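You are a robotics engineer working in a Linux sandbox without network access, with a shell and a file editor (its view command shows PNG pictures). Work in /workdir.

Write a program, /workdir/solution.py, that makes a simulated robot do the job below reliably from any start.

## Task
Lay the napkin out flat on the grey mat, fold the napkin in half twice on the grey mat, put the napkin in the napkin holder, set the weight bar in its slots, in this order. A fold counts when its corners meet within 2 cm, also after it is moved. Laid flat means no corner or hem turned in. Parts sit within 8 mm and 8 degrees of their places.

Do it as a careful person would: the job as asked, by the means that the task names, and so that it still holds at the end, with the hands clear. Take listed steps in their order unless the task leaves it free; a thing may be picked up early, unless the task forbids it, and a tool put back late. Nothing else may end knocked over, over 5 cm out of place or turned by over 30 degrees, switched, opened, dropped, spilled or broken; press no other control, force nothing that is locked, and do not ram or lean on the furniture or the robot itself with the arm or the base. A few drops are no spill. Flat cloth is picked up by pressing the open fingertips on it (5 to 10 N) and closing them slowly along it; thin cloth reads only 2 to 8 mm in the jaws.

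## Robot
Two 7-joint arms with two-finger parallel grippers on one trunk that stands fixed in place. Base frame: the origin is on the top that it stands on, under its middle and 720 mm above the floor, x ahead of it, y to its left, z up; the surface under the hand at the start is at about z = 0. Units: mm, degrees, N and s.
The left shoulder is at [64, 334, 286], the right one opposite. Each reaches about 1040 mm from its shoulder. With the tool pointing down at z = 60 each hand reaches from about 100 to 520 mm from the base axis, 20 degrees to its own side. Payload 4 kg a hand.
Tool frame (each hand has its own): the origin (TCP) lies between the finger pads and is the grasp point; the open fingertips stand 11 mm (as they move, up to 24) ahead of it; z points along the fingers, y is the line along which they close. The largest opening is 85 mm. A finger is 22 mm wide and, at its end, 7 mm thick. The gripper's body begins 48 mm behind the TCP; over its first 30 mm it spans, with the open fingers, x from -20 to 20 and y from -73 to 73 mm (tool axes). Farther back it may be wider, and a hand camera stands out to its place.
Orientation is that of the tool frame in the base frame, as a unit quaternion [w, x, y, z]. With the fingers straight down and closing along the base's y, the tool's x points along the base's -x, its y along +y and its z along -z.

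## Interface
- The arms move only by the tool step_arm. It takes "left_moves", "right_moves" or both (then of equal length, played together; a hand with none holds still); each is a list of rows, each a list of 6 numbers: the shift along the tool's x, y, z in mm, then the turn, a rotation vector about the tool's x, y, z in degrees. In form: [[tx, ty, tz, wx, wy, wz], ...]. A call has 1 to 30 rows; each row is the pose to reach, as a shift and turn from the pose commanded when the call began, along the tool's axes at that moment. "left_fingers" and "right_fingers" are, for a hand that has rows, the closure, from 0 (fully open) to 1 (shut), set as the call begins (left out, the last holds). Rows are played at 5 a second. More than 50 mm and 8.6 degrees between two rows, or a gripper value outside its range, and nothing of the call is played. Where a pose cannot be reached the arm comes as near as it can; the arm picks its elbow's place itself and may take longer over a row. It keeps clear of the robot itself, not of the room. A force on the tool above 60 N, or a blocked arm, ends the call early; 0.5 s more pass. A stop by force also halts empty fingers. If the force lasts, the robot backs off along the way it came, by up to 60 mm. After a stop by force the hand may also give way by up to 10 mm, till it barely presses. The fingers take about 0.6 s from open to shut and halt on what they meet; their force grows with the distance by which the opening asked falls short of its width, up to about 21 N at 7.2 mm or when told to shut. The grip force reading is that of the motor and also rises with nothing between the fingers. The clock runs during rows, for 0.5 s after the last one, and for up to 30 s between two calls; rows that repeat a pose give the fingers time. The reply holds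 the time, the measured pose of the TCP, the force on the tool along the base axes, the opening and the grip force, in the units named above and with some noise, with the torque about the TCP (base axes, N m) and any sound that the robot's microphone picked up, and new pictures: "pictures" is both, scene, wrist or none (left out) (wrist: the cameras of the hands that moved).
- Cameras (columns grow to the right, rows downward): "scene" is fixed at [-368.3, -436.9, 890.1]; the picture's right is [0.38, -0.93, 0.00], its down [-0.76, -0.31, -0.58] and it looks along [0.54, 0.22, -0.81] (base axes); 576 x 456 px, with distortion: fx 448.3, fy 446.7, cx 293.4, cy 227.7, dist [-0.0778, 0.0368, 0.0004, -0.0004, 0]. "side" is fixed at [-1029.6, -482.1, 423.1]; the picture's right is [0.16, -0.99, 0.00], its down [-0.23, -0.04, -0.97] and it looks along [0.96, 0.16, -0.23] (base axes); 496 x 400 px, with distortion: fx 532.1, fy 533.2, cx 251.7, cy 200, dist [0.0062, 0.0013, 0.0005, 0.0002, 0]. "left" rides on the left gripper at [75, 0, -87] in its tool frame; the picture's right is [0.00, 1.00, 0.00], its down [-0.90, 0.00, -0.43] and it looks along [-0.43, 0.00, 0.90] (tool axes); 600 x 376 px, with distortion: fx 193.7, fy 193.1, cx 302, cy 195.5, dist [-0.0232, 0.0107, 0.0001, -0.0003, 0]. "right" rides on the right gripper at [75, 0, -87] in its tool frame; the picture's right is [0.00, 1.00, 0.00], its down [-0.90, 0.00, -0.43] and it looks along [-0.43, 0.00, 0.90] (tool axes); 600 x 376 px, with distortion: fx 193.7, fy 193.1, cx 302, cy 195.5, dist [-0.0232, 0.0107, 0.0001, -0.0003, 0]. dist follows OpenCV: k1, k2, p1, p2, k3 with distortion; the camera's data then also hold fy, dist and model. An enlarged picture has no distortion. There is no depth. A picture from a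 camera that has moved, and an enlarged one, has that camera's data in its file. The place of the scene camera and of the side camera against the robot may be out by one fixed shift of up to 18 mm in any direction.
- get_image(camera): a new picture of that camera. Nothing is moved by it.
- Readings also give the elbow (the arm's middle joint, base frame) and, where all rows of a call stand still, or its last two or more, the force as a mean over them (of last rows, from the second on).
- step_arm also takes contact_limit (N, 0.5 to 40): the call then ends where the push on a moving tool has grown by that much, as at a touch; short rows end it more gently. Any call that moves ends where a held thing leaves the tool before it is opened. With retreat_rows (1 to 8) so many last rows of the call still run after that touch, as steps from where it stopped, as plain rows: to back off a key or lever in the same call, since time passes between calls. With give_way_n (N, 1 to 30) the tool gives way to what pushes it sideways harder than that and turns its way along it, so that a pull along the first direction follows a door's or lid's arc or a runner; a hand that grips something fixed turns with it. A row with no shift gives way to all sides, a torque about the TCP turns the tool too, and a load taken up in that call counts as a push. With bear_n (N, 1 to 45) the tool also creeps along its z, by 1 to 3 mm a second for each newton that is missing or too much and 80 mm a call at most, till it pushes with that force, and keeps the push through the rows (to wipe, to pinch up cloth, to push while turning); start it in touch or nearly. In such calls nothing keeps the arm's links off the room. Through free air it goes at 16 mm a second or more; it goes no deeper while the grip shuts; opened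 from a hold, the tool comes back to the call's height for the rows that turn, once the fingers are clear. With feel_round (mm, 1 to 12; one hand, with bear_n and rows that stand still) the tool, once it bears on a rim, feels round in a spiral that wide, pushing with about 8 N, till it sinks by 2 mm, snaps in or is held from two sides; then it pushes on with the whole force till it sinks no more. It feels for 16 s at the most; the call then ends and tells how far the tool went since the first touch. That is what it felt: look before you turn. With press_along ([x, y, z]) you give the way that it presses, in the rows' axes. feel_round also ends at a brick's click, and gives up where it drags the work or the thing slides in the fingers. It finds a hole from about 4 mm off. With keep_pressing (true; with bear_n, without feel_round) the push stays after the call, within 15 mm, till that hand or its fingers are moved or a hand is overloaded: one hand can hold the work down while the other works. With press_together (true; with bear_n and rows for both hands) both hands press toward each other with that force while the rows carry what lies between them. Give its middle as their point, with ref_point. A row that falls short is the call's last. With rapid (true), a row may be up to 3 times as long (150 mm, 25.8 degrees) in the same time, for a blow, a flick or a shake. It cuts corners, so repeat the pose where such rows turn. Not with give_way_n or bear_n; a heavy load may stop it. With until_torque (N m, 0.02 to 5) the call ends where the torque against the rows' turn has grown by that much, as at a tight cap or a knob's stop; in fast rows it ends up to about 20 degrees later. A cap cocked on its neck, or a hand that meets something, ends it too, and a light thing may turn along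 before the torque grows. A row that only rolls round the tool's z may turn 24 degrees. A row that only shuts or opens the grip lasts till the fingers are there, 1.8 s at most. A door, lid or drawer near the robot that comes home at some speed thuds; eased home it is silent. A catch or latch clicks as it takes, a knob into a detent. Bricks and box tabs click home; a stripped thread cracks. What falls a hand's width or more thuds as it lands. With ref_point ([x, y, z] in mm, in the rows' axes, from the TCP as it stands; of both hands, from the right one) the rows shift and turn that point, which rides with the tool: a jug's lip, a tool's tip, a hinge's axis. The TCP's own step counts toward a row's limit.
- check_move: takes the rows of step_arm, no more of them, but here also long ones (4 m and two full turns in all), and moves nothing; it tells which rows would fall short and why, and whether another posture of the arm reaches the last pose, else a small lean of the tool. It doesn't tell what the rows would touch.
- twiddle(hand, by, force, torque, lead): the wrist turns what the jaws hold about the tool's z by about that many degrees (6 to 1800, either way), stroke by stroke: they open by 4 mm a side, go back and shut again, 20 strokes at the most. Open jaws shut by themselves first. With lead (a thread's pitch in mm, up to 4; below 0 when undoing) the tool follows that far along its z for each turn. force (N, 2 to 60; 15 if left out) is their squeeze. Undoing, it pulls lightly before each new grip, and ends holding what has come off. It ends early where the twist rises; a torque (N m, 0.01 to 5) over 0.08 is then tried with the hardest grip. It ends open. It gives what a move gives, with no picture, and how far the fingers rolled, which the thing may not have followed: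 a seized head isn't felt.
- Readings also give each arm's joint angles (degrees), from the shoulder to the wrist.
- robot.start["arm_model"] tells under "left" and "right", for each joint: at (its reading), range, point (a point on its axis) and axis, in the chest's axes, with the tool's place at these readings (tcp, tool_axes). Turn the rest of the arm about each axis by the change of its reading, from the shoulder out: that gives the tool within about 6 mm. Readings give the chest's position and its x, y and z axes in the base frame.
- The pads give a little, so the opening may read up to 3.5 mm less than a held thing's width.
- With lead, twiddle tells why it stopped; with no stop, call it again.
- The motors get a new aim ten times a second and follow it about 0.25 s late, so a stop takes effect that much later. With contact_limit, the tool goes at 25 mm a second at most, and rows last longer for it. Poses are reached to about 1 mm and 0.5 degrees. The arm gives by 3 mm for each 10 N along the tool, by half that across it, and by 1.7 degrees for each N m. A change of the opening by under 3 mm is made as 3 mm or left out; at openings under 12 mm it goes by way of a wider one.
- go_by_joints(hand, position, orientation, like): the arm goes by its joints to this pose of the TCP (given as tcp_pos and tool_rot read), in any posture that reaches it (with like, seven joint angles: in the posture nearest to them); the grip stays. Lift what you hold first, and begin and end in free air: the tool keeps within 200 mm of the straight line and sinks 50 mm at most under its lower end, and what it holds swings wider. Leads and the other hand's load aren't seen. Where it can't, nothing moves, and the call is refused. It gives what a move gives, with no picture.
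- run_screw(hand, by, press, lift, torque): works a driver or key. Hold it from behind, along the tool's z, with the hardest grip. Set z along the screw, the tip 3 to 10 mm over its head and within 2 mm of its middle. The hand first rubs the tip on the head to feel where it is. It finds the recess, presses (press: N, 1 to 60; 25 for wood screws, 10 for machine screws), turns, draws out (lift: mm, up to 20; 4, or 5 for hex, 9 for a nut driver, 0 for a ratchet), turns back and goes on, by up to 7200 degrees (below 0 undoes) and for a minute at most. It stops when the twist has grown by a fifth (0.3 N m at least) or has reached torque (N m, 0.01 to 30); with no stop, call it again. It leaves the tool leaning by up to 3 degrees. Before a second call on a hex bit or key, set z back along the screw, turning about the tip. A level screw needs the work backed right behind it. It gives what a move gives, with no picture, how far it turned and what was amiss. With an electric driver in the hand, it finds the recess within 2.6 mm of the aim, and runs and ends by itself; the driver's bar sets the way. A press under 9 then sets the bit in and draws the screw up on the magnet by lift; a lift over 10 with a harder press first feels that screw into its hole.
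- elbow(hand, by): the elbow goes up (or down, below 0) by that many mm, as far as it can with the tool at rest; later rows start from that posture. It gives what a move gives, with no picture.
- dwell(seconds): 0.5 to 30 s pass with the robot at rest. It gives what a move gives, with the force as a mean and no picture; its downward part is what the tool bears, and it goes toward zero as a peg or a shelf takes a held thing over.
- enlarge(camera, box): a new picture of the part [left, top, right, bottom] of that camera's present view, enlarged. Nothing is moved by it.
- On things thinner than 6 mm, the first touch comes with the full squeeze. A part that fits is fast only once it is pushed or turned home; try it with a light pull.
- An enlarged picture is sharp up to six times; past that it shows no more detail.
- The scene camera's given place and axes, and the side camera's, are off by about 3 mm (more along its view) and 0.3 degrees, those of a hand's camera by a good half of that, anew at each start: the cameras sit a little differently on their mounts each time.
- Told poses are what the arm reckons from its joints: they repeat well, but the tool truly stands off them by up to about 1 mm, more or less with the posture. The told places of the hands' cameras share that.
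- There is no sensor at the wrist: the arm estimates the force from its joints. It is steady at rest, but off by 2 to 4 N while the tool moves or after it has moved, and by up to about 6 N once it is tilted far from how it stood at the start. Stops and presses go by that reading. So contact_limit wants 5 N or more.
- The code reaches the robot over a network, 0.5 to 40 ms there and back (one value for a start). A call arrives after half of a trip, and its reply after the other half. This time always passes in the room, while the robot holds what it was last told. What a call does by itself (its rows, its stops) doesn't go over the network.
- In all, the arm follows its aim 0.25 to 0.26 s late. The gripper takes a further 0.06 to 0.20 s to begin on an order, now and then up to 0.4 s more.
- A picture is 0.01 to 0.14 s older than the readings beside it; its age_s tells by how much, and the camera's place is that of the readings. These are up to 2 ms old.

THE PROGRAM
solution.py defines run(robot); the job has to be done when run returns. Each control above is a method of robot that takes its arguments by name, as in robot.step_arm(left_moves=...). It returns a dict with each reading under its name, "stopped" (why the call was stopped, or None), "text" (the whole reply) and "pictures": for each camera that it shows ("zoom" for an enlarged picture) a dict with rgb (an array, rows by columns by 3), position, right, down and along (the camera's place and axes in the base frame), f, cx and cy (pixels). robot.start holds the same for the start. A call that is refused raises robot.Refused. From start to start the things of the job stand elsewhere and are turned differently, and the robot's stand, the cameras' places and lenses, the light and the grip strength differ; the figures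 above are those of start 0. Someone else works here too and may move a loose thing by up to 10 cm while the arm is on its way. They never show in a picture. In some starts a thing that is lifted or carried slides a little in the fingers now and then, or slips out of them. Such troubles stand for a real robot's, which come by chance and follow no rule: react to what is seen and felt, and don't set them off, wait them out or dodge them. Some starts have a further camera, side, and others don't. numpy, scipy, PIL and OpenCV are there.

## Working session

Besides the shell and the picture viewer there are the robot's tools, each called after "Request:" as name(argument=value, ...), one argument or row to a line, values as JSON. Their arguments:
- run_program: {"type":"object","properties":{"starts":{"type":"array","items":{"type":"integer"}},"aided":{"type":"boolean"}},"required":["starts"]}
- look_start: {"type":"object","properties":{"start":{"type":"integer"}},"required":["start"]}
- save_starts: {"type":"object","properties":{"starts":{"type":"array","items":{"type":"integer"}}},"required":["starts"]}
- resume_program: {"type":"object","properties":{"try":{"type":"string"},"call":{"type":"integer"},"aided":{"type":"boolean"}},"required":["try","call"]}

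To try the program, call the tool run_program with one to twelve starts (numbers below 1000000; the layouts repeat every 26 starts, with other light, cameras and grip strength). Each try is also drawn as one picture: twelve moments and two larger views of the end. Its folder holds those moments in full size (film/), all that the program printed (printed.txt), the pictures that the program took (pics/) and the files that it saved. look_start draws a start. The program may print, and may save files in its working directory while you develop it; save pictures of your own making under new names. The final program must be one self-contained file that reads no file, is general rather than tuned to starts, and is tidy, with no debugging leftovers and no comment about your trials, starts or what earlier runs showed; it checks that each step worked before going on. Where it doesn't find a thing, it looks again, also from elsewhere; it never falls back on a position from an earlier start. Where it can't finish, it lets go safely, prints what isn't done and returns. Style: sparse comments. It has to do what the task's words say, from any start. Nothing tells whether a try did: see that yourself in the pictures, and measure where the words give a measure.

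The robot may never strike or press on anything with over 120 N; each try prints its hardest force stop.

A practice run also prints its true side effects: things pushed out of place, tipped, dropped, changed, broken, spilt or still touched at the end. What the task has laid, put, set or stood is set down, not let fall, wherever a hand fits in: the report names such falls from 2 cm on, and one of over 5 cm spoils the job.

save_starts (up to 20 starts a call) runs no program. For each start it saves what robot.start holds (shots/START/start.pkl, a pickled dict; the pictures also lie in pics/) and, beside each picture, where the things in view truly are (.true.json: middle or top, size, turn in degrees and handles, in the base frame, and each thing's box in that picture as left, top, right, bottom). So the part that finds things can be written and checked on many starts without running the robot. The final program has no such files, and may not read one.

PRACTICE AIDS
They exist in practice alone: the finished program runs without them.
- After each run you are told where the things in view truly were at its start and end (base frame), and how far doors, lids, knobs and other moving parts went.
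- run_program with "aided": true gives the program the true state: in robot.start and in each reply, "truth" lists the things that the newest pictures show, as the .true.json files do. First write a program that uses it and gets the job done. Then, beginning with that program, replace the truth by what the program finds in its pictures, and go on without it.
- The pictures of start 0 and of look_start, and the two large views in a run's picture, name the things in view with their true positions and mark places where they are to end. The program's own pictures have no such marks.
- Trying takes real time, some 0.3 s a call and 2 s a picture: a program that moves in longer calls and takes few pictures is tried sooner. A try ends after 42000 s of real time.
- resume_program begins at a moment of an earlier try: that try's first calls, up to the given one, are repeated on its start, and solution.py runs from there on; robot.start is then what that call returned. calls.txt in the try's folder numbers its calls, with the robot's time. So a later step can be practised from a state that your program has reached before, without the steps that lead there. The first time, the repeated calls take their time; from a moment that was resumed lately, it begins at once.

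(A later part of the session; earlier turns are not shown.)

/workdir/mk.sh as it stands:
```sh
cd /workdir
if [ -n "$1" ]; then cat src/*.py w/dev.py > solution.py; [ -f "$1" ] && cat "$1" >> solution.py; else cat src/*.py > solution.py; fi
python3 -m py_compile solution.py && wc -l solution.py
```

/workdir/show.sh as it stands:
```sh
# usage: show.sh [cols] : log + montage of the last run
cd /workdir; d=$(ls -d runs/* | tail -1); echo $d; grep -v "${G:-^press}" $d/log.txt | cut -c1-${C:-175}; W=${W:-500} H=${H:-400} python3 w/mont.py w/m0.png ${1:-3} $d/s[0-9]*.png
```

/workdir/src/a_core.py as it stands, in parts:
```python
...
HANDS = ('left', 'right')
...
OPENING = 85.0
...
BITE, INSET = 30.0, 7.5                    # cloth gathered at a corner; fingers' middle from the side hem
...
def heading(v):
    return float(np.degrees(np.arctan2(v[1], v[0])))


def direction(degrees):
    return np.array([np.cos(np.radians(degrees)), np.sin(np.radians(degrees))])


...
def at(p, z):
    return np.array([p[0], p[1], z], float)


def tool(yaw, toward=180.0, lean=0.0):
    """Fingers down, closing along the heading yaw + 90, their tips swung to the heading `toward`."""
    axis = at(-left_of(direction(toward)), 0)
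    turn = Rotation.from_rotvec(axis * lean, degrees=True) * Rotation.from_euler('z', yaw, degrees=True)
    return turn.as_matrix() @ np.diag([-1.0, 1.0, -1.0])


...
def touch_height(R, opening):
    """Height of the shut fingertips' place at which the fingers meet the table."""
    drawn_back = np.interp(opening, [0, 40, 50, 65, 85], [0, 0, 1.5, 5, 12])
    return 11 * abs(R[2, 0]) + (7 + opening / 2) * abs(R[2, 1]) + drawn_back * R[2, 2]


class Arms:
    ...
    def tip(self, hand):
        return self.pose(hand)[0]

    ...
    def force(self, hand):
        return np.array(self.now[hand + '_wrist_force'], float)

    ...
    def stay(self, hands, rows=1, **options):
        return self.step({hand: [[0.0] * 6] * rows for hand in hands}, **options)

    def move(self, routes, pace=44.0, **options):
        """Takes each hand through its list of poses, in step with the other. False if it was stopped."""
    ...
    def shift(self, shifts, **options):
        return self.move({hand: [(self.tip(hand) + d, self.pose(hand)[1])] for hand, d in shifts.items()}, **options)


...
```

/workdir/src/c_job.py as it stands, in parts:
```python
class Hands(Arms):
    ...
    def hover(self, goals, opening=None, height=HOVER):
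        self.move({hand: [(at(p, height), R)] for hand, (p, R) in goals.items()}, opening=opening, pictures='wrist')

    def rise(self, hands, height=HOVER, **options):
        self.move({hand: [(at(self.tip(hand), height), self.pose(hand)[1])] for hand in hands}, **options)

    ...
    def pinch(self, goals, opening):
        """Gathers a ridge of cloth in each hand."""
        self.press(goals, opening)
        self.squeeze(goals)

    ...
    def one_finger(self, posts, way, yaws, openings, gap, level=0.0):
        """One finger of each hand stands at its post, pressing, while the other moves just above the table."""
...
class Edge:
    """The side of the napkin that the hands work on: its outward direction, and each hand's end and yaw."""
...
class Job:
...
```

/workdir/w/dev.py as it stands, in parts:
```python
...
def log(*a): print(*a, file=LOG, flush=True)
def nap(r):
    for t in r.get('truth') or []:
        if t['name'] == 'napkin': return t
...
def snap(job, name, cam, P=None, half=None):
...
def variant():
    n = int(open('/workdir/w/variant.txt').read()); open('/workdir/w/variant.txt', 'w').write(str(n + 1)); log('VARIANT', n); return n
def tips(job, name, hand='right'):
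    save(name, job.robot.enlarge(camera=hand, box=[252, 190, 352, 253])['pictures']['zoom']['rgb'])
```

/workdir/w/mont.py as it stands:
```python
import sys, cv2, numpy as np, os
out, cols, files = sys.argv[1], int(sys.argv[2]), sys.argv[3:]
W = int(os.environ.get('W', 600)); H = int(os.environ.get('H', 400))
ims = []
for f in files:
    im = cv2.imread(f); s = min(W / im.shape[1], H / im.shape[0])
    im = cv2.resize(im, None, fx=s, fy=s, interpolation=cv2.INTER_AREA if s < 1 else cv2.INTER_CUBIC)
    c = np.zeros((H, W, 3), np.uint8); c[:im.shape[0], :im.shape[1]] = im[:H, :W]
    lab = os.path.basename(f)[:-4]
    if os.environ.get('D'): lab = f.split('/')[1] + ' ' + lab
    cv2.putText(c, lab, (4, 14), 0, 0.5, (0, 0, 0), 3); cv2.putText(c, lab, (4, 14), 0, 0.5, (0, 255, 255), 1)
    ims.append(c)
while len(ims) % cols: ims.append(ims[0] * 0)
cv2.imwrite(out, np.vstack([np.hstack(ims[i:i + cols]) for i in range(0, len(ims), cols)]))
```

```bash
cd /workdir
awk '/^def tips/{f=1;next} f' runs/087_start12/solution.py; echo ------; awk '/^def tips/{f=1;next} f' runs/086_start12/solution.py | head -80; cat brief.sh sh2.sh; sed -n 60,70p runs/087_start12/calls.txt | cut -c1-150
```

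```text
    save(name, job.robot.enlarge(camera=hand, box=[252, 190, 352, 253])['pictures']['zoom']['rgb'])
def C(h): return np.array(nap(h.now)['own_corners'])[:,:2].astype(float)
def run(robot):
    job=Job(robot); h=job.hands
    cloth=job.survey()
    near_left, near_right, far_right, far_left = cloth.square
    onward = unit(far_left + near_left - far_right - near_right)
    turn = heading(onward) - 90
    sides, yaws = {'left': left_of(onward), 'right': -left_of(onward)}, {'left': turn, 'right': turn + 180}
    h.move({'left': [((300, 0, 130), tool(45))], 'right': [((430, -330, 130), tool(110))]})
    job.plough(Edge(-onward, sides, yaws), {'left': near_right, 'right': far_right}, 3.0)
    tips(job,'r'); tips(job,'l','left')
    start = {k: h.tip(k) for k in HANDS}
    def route(*stations):
        return {k: [(at(start[k][:2] + along * onward, z), tool(yaws[k])) for along, z in stations] for k in HANDS}
    h.move(route((45, 95), (125, 130), (200, 115)), pace=28, pictures='wrist')
    snap(job,'mid','scene',(310,-60,40),200)
    edge = Edge(onward, sides, yaws)
    corners = edge.corners(h, {'left': near_left - 14 * onward, 'right': far_left - 14 * onward})
    G=edge.goals(corners,-36,INSET)
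    h.move({k:[(at(p-40*onward,60),R),(at(p,30),R)] for k,(p,R) in G.items()},pace=22)
    snap(job,'down','scene',(310,30,20),130)
    h.stay(HANDS,1,opening=50)
    h.rise(HANDS,90)
    snap(job,'r','right',(400,50,10),70); snap(job,'l','left',(230,50,10),70); snap(job,'end','scene',(310,0,0),170)
------
    save(name, job.robot.enlarge(camera=hand, box=[252, 190, 352, 253])['pictures']['zoom']['rgb'])
def C(h): return np.array(nap(h.now)['own_corners'])[:,:2].astype(float)
def tuck(h,edge,posts,short,level=0.0,gap=2.5):
    hs=list(posts)
    def goals(f):
        g={}
        for k in hs:
            w=4+f*(short[k]-1); lean=min(np.degrees(np.arcsin(gap/(w+7))),10)
            g[k]=(posts[k]-w/2*edge.out,tool(edge.yaws[k],heading(-edge.out),lean),w)
        return g
    def go(g,z,**o):
        o.update({k+'_fingers':float(1-g[k][2]/OPENING) for k in hs})
        h.move({k:[(at(p,z[k]+touch_height(R,w)),R)] for k,(p,R,w) in g.items()},**o)
    g=goals(1); go(g,dict.fromkeys(hs,30)); go(g,dict.fromkeys(hs,level+1.5),pace=25)
    for _ in range(5):
        h.stay(hs,2,bear_n=7.0)
        if all(h.force(k)[2]>4.5 for k in hs): break
    fl={k:h.tip(k)[2]-touch_height(g[k][1],g[k][2]) for k in hs}
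    for f in (0.5,0): go(goals(f),fl)
    h.rise(hs,7+level); h.rise(hs,75,opening=16)
def run(robot):
    job=Job(robot); h=job.hands
    edge = Edge(direction(0), {'left': direction(90), 'right': direction(270)}, dict.fromkeys(HANDS, 90))
    z,dx,w=39,42,50
    def G():
        c=C(h)
        return edge.goals({'left':c[0]+[-dx,10],'right':c[1]+[-dx,14]},0,INSET)
    h.move({k:[(at(p-[40,0],62),R),(at(p,z),R)] for k,(p,R) in G().items()},pace=22)
    h.stay(HANDS,1,opening=w)
    h.rise(HANDS,75,pictures='wrist')
    c=C(h)
    for k,i in (('left',0),('right',1)): snap(job,k,k,at(c[i]-[15,0],0),60)
    short={'left':c[0,0]-c[3,0],'right':c[1,0]-c[2,0]}
    posts={'left':np.array([c[0,0]+1.5,c[3,1]-11]),'right':np.array([c[1,0]+1.5,c[2,1]+8])}
    posts={k:p for k,p in posts.items() if short[k]>4}
    tuck(h,edge,posts,short)
    for k,i in (('left',0),('right',1)): snap(job,k,k,at(c[i]-[15,0],0),60)
# usage: brief.sh N : short logs + montage of the last N runs
cd /workdir; ds=$(ls -d runs/* | tail -$1); for d in $ds; do echo $d; grep -v "${G:-^press}" $d/log.txt | sed -E 's/ t[0-9.]+ r[0-9]+ l\[[^]]*\] F\[[^]]*\] w[0-9.]+//' | cut -c1-150; done
W=${W:-400} H=${H:-300} python3 w/mont.py w/m0.png ${2:-4} $(for d in $ds; do ls $d/s[0-9]*.png; done)
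cd /workdir; W=${W:-400} H=${H:-330} C=220 sh show.sh ${1:-4} | sed -E 's/ F\[[^]]*\]//g; s/ r[0-9]+ / /' | cut -c1-150
60 94.9 s step_arm
61 94.9 s enlarge
62 100.4 s step_arm
63 102.9 s step_arm
64 105.0 s step_arm
65 105.9 s step_arm
66 107.0 s step_arm
67 108.3 s step_arm
68 108.3 s enlarge
69 108.3 s enlarge
70 110.8 s step_arm
```

```bash
cd /workdir && cat runs/087_start12/log.txt | cut -c1-220; cat w/e1.py
```

```text
survey:12        t94.9 r39 l[331,130,388] F[-1,1,1] w84.8 r[422,-560,267] F[0,-1,-1] w85.2 | [[416,80,1],[399,-293,1],[399,-285,2],[407,92,1]] 0.51 17.0
   LOCATE MAT z0 score 0.43 [ 180.7 -180.5] 0.25
   SEEN area 0.497 corners [[230, 82], [216, -294], [400, -286], [413, 76]] len [377.0, 183.0, 362.0, 183.0] square [[233, 86], [217, -299], [400, -291], [413, 76]]
run:15           t100.4 r45 l[300,1,129] F[-2,1,0] w84.8 r[430,-330,129] F[0,-1,-1] w85.2 | [[416,80,1],[399,-293,1],[399,-285,2],[407,92,1]] 0.51 17.0
hover:9          t102.9 r47 l[228,-277,78] F[0,2,1] w36.4 r[393,-278,75] F[1,0,0] w35.6 | [[416,80,1],[399,-293,1],[399,-285,2],[407,92,1]] 0.51 17.0
    TEXT left hand out of reach, approached as far as the arm can: row 9 (row 9: the arm would meet the other arm; short by 12.0 mm and 2.0 degrees)
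   CORNER [ 217. -299.] ([223.9, -287.8], 0, 92)
   CORNER [ 400. -291.] ([400.2, -291.8], 85, 172)
press:4          t105.0 r51 l[232,-276,3] F[1,2,0] w36.4 r[393,-280,3] F[0,0,0] w35.6 | [[416,80,1],[399,-293,1],[400,-285,2],[407,92,1]] 0.51 17.0
press:2          t105.9 r54 l[232,-277,0] F[-1,2,6] w36.8 r[393,-280,0] F[-1,0,8] w36.0 | [[416,80,1],[399,-293,1],[400,-285,2],[406,91,1]] 0.51 17.0
squeeze:1        t107.0 r60 l[233,-277,2] F[-1,1,9] w2.8 r[394,-280,2] F[0,1,9] w1.6 | [[402,69,1],[397,-283,0],[398,-281,16],[390,79,1]] 0.49 25.0
plough:3         t108.3 r66 l[233,-265,36] F[0,3,0] w2.0 r[393,-269,38] F[1,-2,1] w1.6 | [[402,69,1],[384,-305,1],[397,-270,52],[390,79,1]] 0.49 59.0
run:10           t110.8 r78 l[241,-66,116] F[0,0,1] w2.0 r[401,-69,114] F[1,1,0] w1.6 | [[402,69,1],[260,-169,1],[405,-70,128],[390,79,1]] 0.31 139.0
   CORNER [233.  73.] ([219.9, 80.7], -93, -17)
   CORNER [412.  62.] ([404.4, 71.3], 158, -90)
run:8            t113.1 r90 l[227,45,30] F[2,2,1] w2.0 r[395,36,30] F[0,-1,0] w1.6 | [[408,67,1],[252,-107,14],[399,35,44],[397,79,1]] 0.27 53.0
run:1            t114.4 r95 l[226,45,30] F[0,2,1] w50.4 r[395,36,31] F[2,0,0] w50.0 | [[408,67,1],[252,-108,14],[396,74,9],[398,79,1]] 0.27 38.0
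rise:2           t115.5 r97 l[227,45,90] F[0,0,0] w50.4 r[395,35,90] F[0,-2,0] w50.0 | [[408,67,1],[252,-108,14],[396,74,9],[398,79,1]] 0.27 32.0
def C(h): return np.array(nap(h.now)['own_corners'])[:,:2].astype(float)
def run(robot):
    job=Job(robot); h=job.hands; v=variant()
    gap,bite,steps=[(2.5,30,(36,26,16,8)),(3.3,30,(36,26,16,8)),(2.5,33,(39,27,16,8))][v]
    c=C(h); out=direction(-92); k='right'
    pin=np.array([c[1,0]-7,c[1,1]])-bite*out
    def goal(w):
        lean=min(np.degrees(np.arcsin(gap/(w+7))),10)
        return {k:(pin+w/2*out,tool(178,92,lean))}
    g=goal(steps[0]); h.move({k:[(at(g[k][0],40),g[k][1])]},opening=steps[0])
    fl=h.press(g,steps[0],8.0)
    for w in steps[1:]+(0,):
        h.glide(goal(w),w,fl)
        if w in (16,0): tips(job,'w%d'%w)
    h.shift({k:(0,10,40)},pace=20); tips(job,'up')
    h.shift({k:(0,30,30)},pace=20)
```

```bash
cd /workdir && cat > w/e1.py <<'E'
def C(h): return np.array(nap(h.now)['own_corners'])[:,:2].astype(float)
def run(robot):
    job=Job(robot); h=job.hands; v=variant(); k='right'
    h.move({'left':[((250,-150,110),tool(0))]},pictures='wrist')
    c=C(h); out=direction(-92); s=c[2,1]-c[1,1]
    want=[17,20,14][v]
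    post=np.array([c[1,0]-8,c[1,1]])-4.5*out
    h.one_finger({k:post},-out,{k:178},(14,14+want-s+1),2.0)
    h.rise([k],45,pictures='wrist'); c=C(h); s=c[2,1]-c[1,1]; log('stagger',s)
    snap(job,'s','right',at(c[1],0),45)
    bite=max(30,s+14.5); w=bite+6
    h.move({k:[(at(np.array([c[1,0]-7.5,c[1,1]])+(w/2-bite)*out,25),tool(178,92,3))]},opening=w)
    h.pinch({k:(np.array([c[1,0]-7.5,c[1,1]])+(w/2-bite)*out,tool(178,92,3))},w)
    tips(job,'shut')
    h.shift({k:(0,10,40)},pace=20); tips(job,'up')
    h.shift({k:(0,30,40)},pace=20,pictures='wrist')
E
sh mk.sh w/e1.py; echo 0 > w/variant.txt
```

```text
846 solution.py
```

Request:
resume_program(
  try="087_start12",
  call=63,
  aided=true,
)

```text
start 12: the program ran to its end; ended at 117 s after 17 calls; force stops 0; side effects: nh napkin is still touched; picture: runs/091_start12/film.png
truly, at the start (base frame, mm): napkin middle [193.0, -150.0, 11.0], its own corners [[129.0, 37.0, 1.0], [25.0, -216.0, 1.0], [153.0, -303.0, 2.0], [294.0, -48.0, 3.0]], 53% lying open; grey mat top [182.0, -180.0, 0.0], turned -90.0 degrees; napkin holder top [100.0, -580.0, 4.0], turned -90.0 degrees; weight bar middle [278.0, -510.0, 17.0], turned 93.0 degrees; napkin holder middle [100.0, -580.0, 21.0], turned -90.0 degrees
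truly, at the end (base frame, mm): napkin middle [324.0, -110.0, 8.0], its own corners [[423.0, 68.0, 1.0], [399.0, -300.0, 1.0], [398.0, -242.0, 89.0], [414.0, 77.0, 1.0]], 50% lying open; grey mat top [182.0, -180.0, 0.0], turned -90.0 degrees; napkin holder top [100.0, -580.0, 4.0], turned -90.0 degrees; weight bar middle [278.0, -510.0, 17.0], turned 93.0 degrees; fittings case leaflet middle [404.0, -480.0, -172.0], turned -90.0 degrees
```

```bash
cd /workdir && sh brief.sh 1 3
```

```text
runs/091_start12
VARIANT 0
run:4            r[393,-278,75] F[1,0,1] w35.6 | [[416,80,1],[399,-293,1],[399,-285,2],[407,92,1]] 0.51 17.0
one_finger:1     r[392,-282,45] F[0,0,0] w13.6 | [[416,80,1],[399,-293,1],[399,-285,2],[407,92,1]] 0.51 17.0
one_finger:1     r[392,-276,2] F[0,-1,12] w24.0 | [[416,80,1],[399,-293,0],[402,-285,1],[407,92,1]] 0.51 17.0
rise:1           r[391,-276,41] F[-2,-1,-1] w23.6 | [[416,80,1],[399,-293,1],[400,-285,2],[407,92,1]] 0.51 17.0
stagger 8.0
run:1            r[392,-281,25] F[-1,1,0] w35.6 | [[416,80,1],[399,-293,1],[400,-285,2],[407,92,1]] 0.51 17.0
squeeze:1        r[393,-280,2] F[2,2,8] w1.6 | [[423,68,1],[399,-285,0],[400,-281,13],[414,77,1]] 0.5 16.0
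run:3            r[392,-271,37] F[1,-2,-1] w1.6 | [[423,68,1],[398,-300,1],[398,-272,49],[414,77,1]] 0.5 49.0
run:3            r[392,-241,78] F[0,-1,2] w1.6 | [[423,68,1],[399,-300,1],[398,-242,89],[414,77,1]] 0.5 89.0
```

View /workdir/w/m0.png

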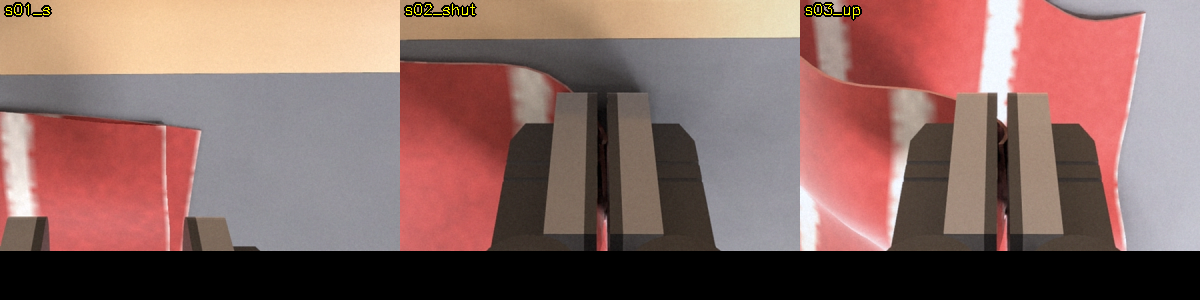

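```bash
cd /workdir && sed -i 's/(14,14+want-s+1),2.0)/(14,14+want-s+1),0.3)/' w/e1.py && sh mk.sh w/e1.py; echo 0 > w/variant.txt
```

```text
846 solution.py
```

Request:
resume_program(
  try="087_start12",
  call=63,
  aided=true,
)

```text
start 12: the program ran to its end; ended at 117 s after 16 calls; force stops 0; side effects: nh napkin is still touched; picture: runs/092_start12/film.png
truly, at the start (base frame, mm): napkin middle [193.0, -150.0, 11.0], its own corners [[129.0, 37.0, 1.0], [25.0, -216.0, 1.0], [153.0, -303.0, 2.0], [294.0, -48.0, 3.0]], 53% lying open; grey mat top [182.0, -180.0, 0.0], turned -90.0 degrees; napkin holder top [100.0, -580.0, 4.0], turned -90.0 degrees; weight bar middle [278.0, -510.0, 17.0], turned 93.0 degrees; napkin holder middle [100.0, -580.0, 21.0], turned -90.0 degrees
truly, at the end (base frame, mm): napkin middle [324.0, -107.0, 6.0], its own corners [[420.0, 73.0, 1.0], [402.0, -295.0, 1.0], [398.0, -239.0, 88.0], [411.0, 81.0, 1.0]], 49% lying open; grey mat top [182.0, -180.0, 0.0], turned -90.0 degrees; napkin holder top [100.0, -580.0, 4.0], turned -90.0 degrees; weight bar middle [278.0, -510.0, 17.0], turned 93.0 degrees; fittings case leaflet middle [404.0, -480.0, -172.0], turned -90.0 degrees
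```

```bash
cd /workdir && G=xxx sh brief.sh 1 3
```

```text
runs/092_start12
VARIANT 0
run:4            r[393,-278,75] F[1,0,0] w35.6 | [[416,80,1],[399,-293,1],[399,-285,2],[407,92,1]] 0.51 17.0
one_finger:1     r[391,-282,44] F[0,0,-1] w13.6 | [[416,80,1],[399,-293,1],[399,-285,2],[407,92,1]] 0.51 17.0
press:2          r[392,-282,2] F[1,0,-1] w14.0 | [[416,80,1],[399,-293,1],[401,-286,1],[407,92,1]] 0.51 17.0
press:2          r[392,-281,2] F[-1,0,11] w14.0 | [[416,80,1],[399,-293,0],[401,-285,1],[407,92,1]] 0.51 17.0
one_finger:1     r[393,-276,0] F[1,-1,8] w25.2 | [[416,80,1],[400,-288,0],[402,-280,2],[407,92,1]] 0.5 17.0
rise:2           r[391,-276,41] F[0,-1,0] w24.0 | [[416,80,1],[400,-291,1],[401,-283,1],[407,92,1]] 0.51 17.0
stagger 8.0
run:1            r[393,-280,25] F[1,1,2] w36.0 | [[416,80,1],[400,-291,1],[401,-283,1],[407,92,1]] 0.51 17.0
press:2          r[392,-279,2] F[2,0,0] w36.0 | [[416,80,1],[400,-291,1],[402,-284,1],[407,92,1]] 0.51 17.0
press:2          r[393,-278,0] F[1,0,6] w36.0 | [[416,80,1],[400,-291,1],[402,-284,2],[407,92,1]] 0.51 17.0
squeeze:1        r[394,-278,2] F[4,2,7] w1.6 | [[420,73,1],[398,-282,0],[399,-278,11],[411,81,1]] 0.49 17.0
run:3            r[393,-268,38] F[0,-2,-1] w1.6 | [[420,73,1],[402,-295,1],[398,-269,48],[411,81,1]] 0.49 48.0
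run:3            r[393,-239,79] F[0,0,2] w1.6 | [[420,73,1],[402,-295,1],[398,-239,88],[411,81,1]] 0.49 89.0
```

View /workdir/w/m0.png

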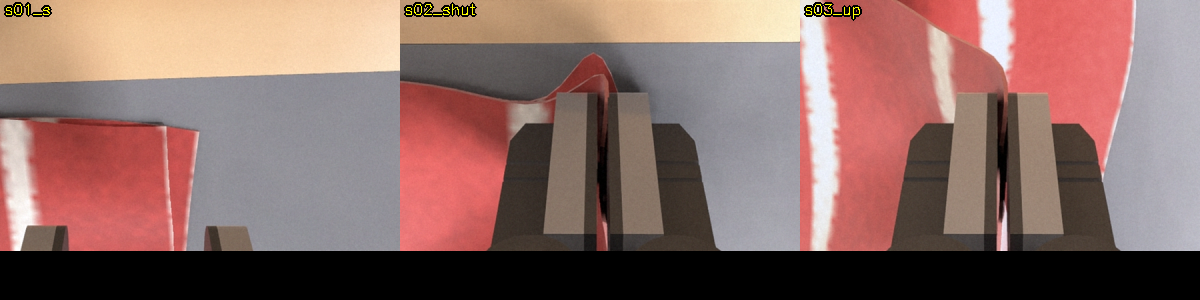

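```bash
cd /workdir && cat > w/e1.py <<'E'
def C(h): return np.array(nap(h.now)['own_corners'])[:,:2].astype(float)
def run(robot):
    job=Job(robot); h=job.hands; v=variant(); k='right'
    bite,tilt=[(30,3),(33,3),(30,1.5),(27.5,3)][v]
    h.move({'left':[((250,150,200),tool(90))],k:[((420,-100,110),tool(135))]},pictures='wrist')
    c=C(h); out=direction(90); w=bite+6
    p=np.array([c[0,0]-7.5,c[0,1]])+(w/2-bite)*out
    h.hover({k:(p,tool(180,270,tilt))},w)
    h.pinch({k:(p,tool(180,270,tilt))},w)
    tips(job,'shut')
    h.shift({k:(0,-10,40)},pace=20); tips(job,'up')
    h.shift({k:(0,-30,40)},pace=20,pictures='wrist')
E
sh mk.sh w/e1.py; echo 0 > w/variant.txt
```

```text
842 solution.py
```

Request:
resume_program(
  try="077_start12",
  call=63,
  aided=true,
)

```text
start 12: the program ran to its end; ended at 111 s after 10 calls; force stops 0; side effects: nh napkin is still touched; picture: runs/093_start12/film.png
truly, at the start (base frame, mm): napkin middle [193.0, -150.0, 11.0], its own corners [[129.0, 37.0, 1.0], [25.0, -216.0, 1.0], [153.0, -303.0, 2.0], [294.0, -48.0, 3.0]], 53% lying open; grey mat top [182.0, -180.0, 0.0], turned -90.0 degrees; napkin holder top [100.0, -580.0, 4.0], turned -90.0 degrees; weight bar middle [278.0, -510.0, 17.0], turned 93.0 degrees; napkin holder middle [100.0, -580.0, 21.0], turned -90.0 degrees
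truly, at the end (base frame, mm): napkin middle [332.0, -104.0, 14.0], its own corners [[406.0, 26.0, 75.0], [411.0, -281.0, 1.0], [405.0, -293.0, 1.0], [432.0, 28.0, 89.0]], 44% lying open; grey mat top [182.0, -180.0, 0.0], turned -90.0 degrees; napkin holder top [100.0, -580.0, 4.0], turned -90.0 degrees; weight bar middle [278.0, -510.0, 17.0], turned 93.0 degrees; plate rack leaflet middle [404.0, 120.0, -172.0], turned -90.0 degrees
```

Request:
resume_program(
  try="077_start12",
  call=63,
  aided=true,
)

```text
start 12: the program ran to its end; ended at 110 s after 9 calls; force stops 0; side effects: nh napkin is still touched; picture: runs/094_start12/film.png
truly, at the start (base frame, mm): napkin middle [193.0, -150.0, 11.0], its own corners [[129.0, 37.0, 1.0], [25.0, -216.0, 1.0], [153.0, -303.0, 2.0], [294.0, -48.0, 3.0]], 53% lying open; grey mat top [182.0, -180.0, 0.0], turned -90.0 degrees; napkin holder top [100.0, -580.0, 4.0], turned -90.0 degrees; weight bar middle [278.0, -510.0, 17.0], turned 93.0 degrees; napkin holder middle [100.0, -580.0, 21.0], turned -90.0 degrees
truly, at the end (base frame, mm): napkin middle [332.0, -105.0, 12.0], its own corners [[409.0, 26.0, 83.0], [414.0, -281.0, 1.0], [408.0, -295.0, 1.0], [429.0, 28.0, 91.0]], 47% lying open; grey mat top [182.0, -180.0, 0.0], turned -90.0 degrees; napkin holder top [100.0, -580.0, 4.0], turned -90.0 degrees; weight bar middle [278.0, -510.0, 17.0], turned 93.0 degrees; plate rack leaflet middle [404.0, 120.0, -172.0], turned -90.0 degrees
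```

Request:
resume_program(
  try="077_start12",
  call=63,
  aided=true,
)

```text
start 12: the program ran to its end; ended at 111 s after 9 calls; force stops 0; side effects: nh napkin is still touched; picture: runs/095_start12/film.png
truly, at the start (base frame, mm): napkin middle [193.0, -150.0, 11.0], its own corners [[129.0, 37.0, 1.0], [25.0, -216.0, 1.0], [153.0, -303.0, 2.0], [294.0, -48.0, 3.0]], 53% lying open; grey mat top [182.0, -180.0, 0.0], turned -90.0 degrees; napkin holder top [100.0, -580.0, 4.0], turned -90.0 degrees; weight bar middle [278.0, -510.0, 17.0], turned 93.0 degrees; napkin holder middle [100.0, -580.0, 21.0], turned -90.0 degrees
truly, at the end (base frame, mm): napkin middle [333.0, -103.0, 14.0], its own corners [[407.0, 26.0, 76.0], [411.0, -280.0, 1.0], [404.0, -293.0, 1.0], [433.0, 27.0, 89.0]], 44% lying open; grey mat top [182.0, -180.0, 0.0], turned -90.0 degrees; napkin holder top [100.0, -580.0, 4.0], turned -90.0 degrees; weight bar middle [278.0, -510.0, 17.0], turned 93.0 degrees; plate rack leaflet middle [404.0, 120.0, -172.0], turned -90.0 degrees
```

```bash
cd /workdir && sh brief.sh 3 6 | grep -v '^hover'
```

```text
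runs/093_start12
VARIANT 0
run:6            r[421,-101,109] F[-1,0,1] w16.0 | [[412,78,1],[409,-291,1],[404,-304,1],[420,64,1]] 0.51 17.0
squeeze:1        r[406,66,2] F[1,-2,9] w2.4 | [[408,67,0],[411,-281,1],[405,-293,1],[433,71,12]] 0.5 27.0
run:3            r[404,56,37] F[0,0,-1] w2.4 | [[406,56,36],[411,-281,1],[405,-293,1],[432,59,49]] 0.49 60.0
run:3            r[405,26,76] F[0,0,1] w2.4 | [[406,26,75],[411,-281,1],[405,-293,1],[432,28,89]] 0.44 98.0
runs/094_start12
VARIANT 1
run:6            r[421,-101,109] F[-1,0,1] w16.0 | [[412,78,1],[409,-291,1],[404,-304,1],[420,64,1]] 0.51 17.0
squeeze:1        r[406,66,1] F[1,-1,9] w2.4 | [[410,66,8],[414,-282,1],[408,-295,1],[430,69,16]] 0.51 21.0
run:3            r[404,56,37] F[-2,-1,0] w2.4 | [[409,56,43],[414,-281,1],[408,-295,1],[429,58,51]] 0.5 55.0
run:3            r[404,26,77] F[0,0,-1] w2.4 | [[409,26,83],[414,-281,1],[408,-295,1],[429,28,91]] 0.47 93.0
runs/095_start12
VARIANT 2
run:6            r[421,-101,109] F[-1,0,1] w16.0 | [[412,78,1],[409,-291,1],[404,-304,1],[420,64,1]] 0.51 17.0
squeeze:1        r[406,68,2] F[0,0,10] w2.4 | [[409,68,0],[411,-280,1],[404,-293,1],[433,72,11]] 0.5 27.0
run:3            r[405,56,38] F[-1,-1,1] w2.4 | [[408,57,36],[411,-280,1],[404,-293,1],[433,58,49]] 0.49 61.0
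run:3            r[405,26,77] F[0,1,1] w2.4 | [[407,26,76],[411,-280,1],[404,-293,1],[433,27,89]] 0.44 98.0
```

View /workdir/w/m0.png

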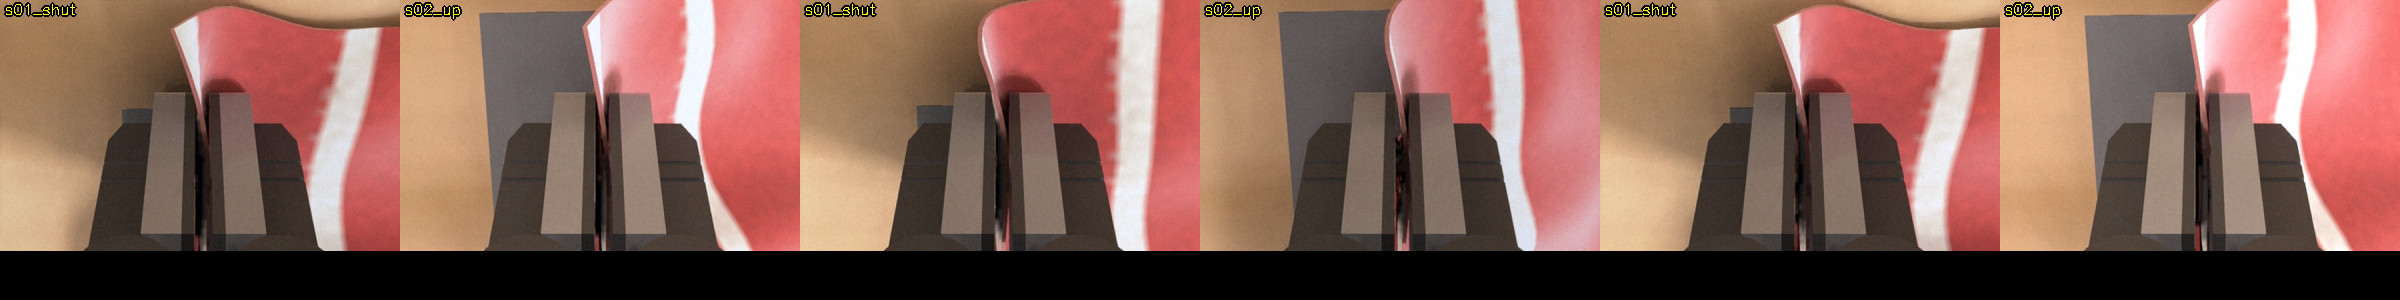

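```bash
cd /workdir && cat > w/x.py <<'E'
def C(h): return np.array(nap(h.now)['own_corners'])[:,:2].astype(float)
def tuck(h,edge,posts,short,level=0.0,gap=2.5):
    hs=list(posts)
    def goals(f):
        g={}
        for k in hs:
            w=4+f*(short[k]-1); lean=min(np.degrees(np.arcsin(gap/(w+7))),10)
            g[k]=(posts[k]-w/2*edge.out,tool(edge.yaws[k],heading(-edge.out),lean),w)
        return g
    def go(g,z,**o):
        o.update({k+'_fingers':float(1-g[k][2]/OPENING) for k in hs})
        h.move({k:[(at(p,z[k]+touch_height(R,w)),R)] for k,(p,R,w) in g.items()},**o)
    g=goals(1); go(g,dict.fromkeys(hs,30)); go(g,dict.fromkeys(hs,level+1.5),pace=25)
    for _ in range(5):
        h.stay(hs,2,bear_n=7.0)
        if all(h.force(k)[2]>4.5 for k in hs): break
    fl={k:h.tip(k)[2]-touch_height(g[k][1],g[k][2]) for k in hs}
    for f in (0.5,0): go(goals(f),fl)
    h.rise(hs,7+level); h.rise(hs,75,opening=16)
E
cat w/x.py > w/e1.py; cat >> w/e1.py <<'E'
def run(robot):
    job=Job(robot); h=job.hands
    edge = Edge(direction(0), {'left': direction(90), 'right': direction(270)}, dict.fromkeys(HANDS, 90))
    z,dx,w=39,42,50
    c=C(h)
    G=edge.goals({'left':c[0]+[-dx,3],'right':c[1]+[-dx,22]},0,INSET)
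    h.move({k:[(at(p-[40,0],62),R),(at(p,z),R)] for k,(p,R) in G.items()},pace=22)
    h.stay(HANDS,1,opening=w)
    h.rise(HANDS,75,pictures='wrist')
    c=C(h)
    for k,i in (('left',0),('right',1)): snap(job,k,k,at(c[i]-[15,0],0),60)
    snap(job,'end','scene',(310,-100,0),230)
E
sh mk.sh w/e1.py
```

```text
861 solution.py
```

Request:
resume_program(
  try="077_start12",
  call=44,
  aided=true,
)

```text
start 12: the program ran to its end; ended at 83 s after 9 calls; force stops 0; side effects: none; picture: runs/096_start12/film.png
truly, at the start (base frame, mm): napkin middle [193.0, -150.0, 11.0], its own corners [[129.0, 37.0, 1.0], [25.0, -216.0, 1.0], [153.0, -303.0, 2.0], [294.0, -48.0, 3.0]], 53% lying open; grey mat top [182.0, -180.0, 0.0], turned -90.0 degrees; napkin holder top [100.0, -580.0, 4.0], turned -90.0 degrees; weight bar middle [278.0, -510.0, 17.0], turned 93.0 degrees; napkin holder middle [100.0, -580.0, 21.0], turned -90.0 degrees
truly, at the end (base frame, mm): napkin middle [307.0, -103.0, 4.0], its own corners [[410.0, 80.0, 1.0], [400.0, -293.0, 1.0], [381.0, -267.0, 3.0], [382.0, 78.0, 2.0]], 51% lying open; grey mat top [182.0, -180.0, 0.0], turned -90.0 degrees; napkin holder top [100.0, -580.0, 4.0], turned -90.0 degrees; weight bar middle [278.0, -510.0, 17.0], turned 93.0 degrees; plate rack leaflet middle [404.0, 120.0, -172.0], turned -90.0 degrees; fittings case leaflet middle [404.0, -480.0, -172.0], turned -90.0 degrees; napkin holder middle [100.0, -580.0, 21.0], turned -90.0 degrees
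```

```bash
cd /workdir && sh sh2.sh 3
```

```text
runs/096_start12
run:6            t80.9 l[366,76,39] w1.6 r[358,-263,40] w2.0 | [[410,80,1],[400,-293,1],[358,-268,40],[366,80,39]] 0.49 53.0
run:1            t82.0 l[366,76,40] w50.4 r[358,-263,40] w50.4 | [[410,80,1],[400,-293,1],[381,-267,3],[382,78,2]] 0.51 33.0
rise:1           t82.8 l[365,77,75] w50.4 r[358,-263,75] w50.4 | [[410,80,1],[400,-293,1],[381,-267,3],[382,78,2]] 0.51 33.0
```

View /workdir/w/m0.png

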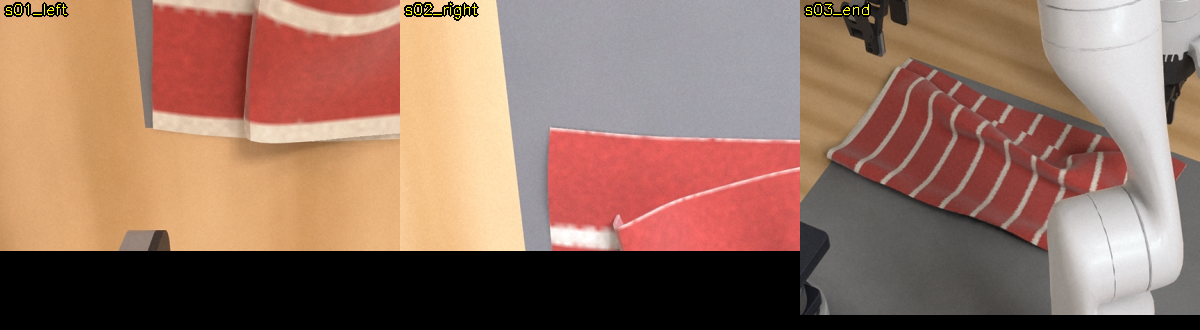

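```bash
cd /workdir && cat w/x.py > w/e1.py; cat >> w/e1.py <<'E'
def run(robot):
    job=Job(robot); h=job.hands; v=variant(); k='right'
    bite,tilt=[(38.5,2.5),(41,2.5),(36,2.5)][v]
    h.move({'left':[((250,-150,110),tool(0))]},pictures='wrist')
    c=C(h); out=direction(-92); w=bite+6
    p=np.array([c[1,0]-7.5,c[1,1]])+(w/2-bite)*out
    h.hover({k:(p,tool(178,92,tilt))},w,50)
    h.pinch({k:(p,tool(178,92,tilt))},w)
    tips(job,'shut')
    h.shift({k:(0,10,40)},pace=20); tips(job,'up')
    h.shift({k:(0,30,40)},pace=20,pictures='wrist')
E
sh mk.sh w/e1.py; echo 0 > w/variant.txt
```

```text
860 solution.py
```

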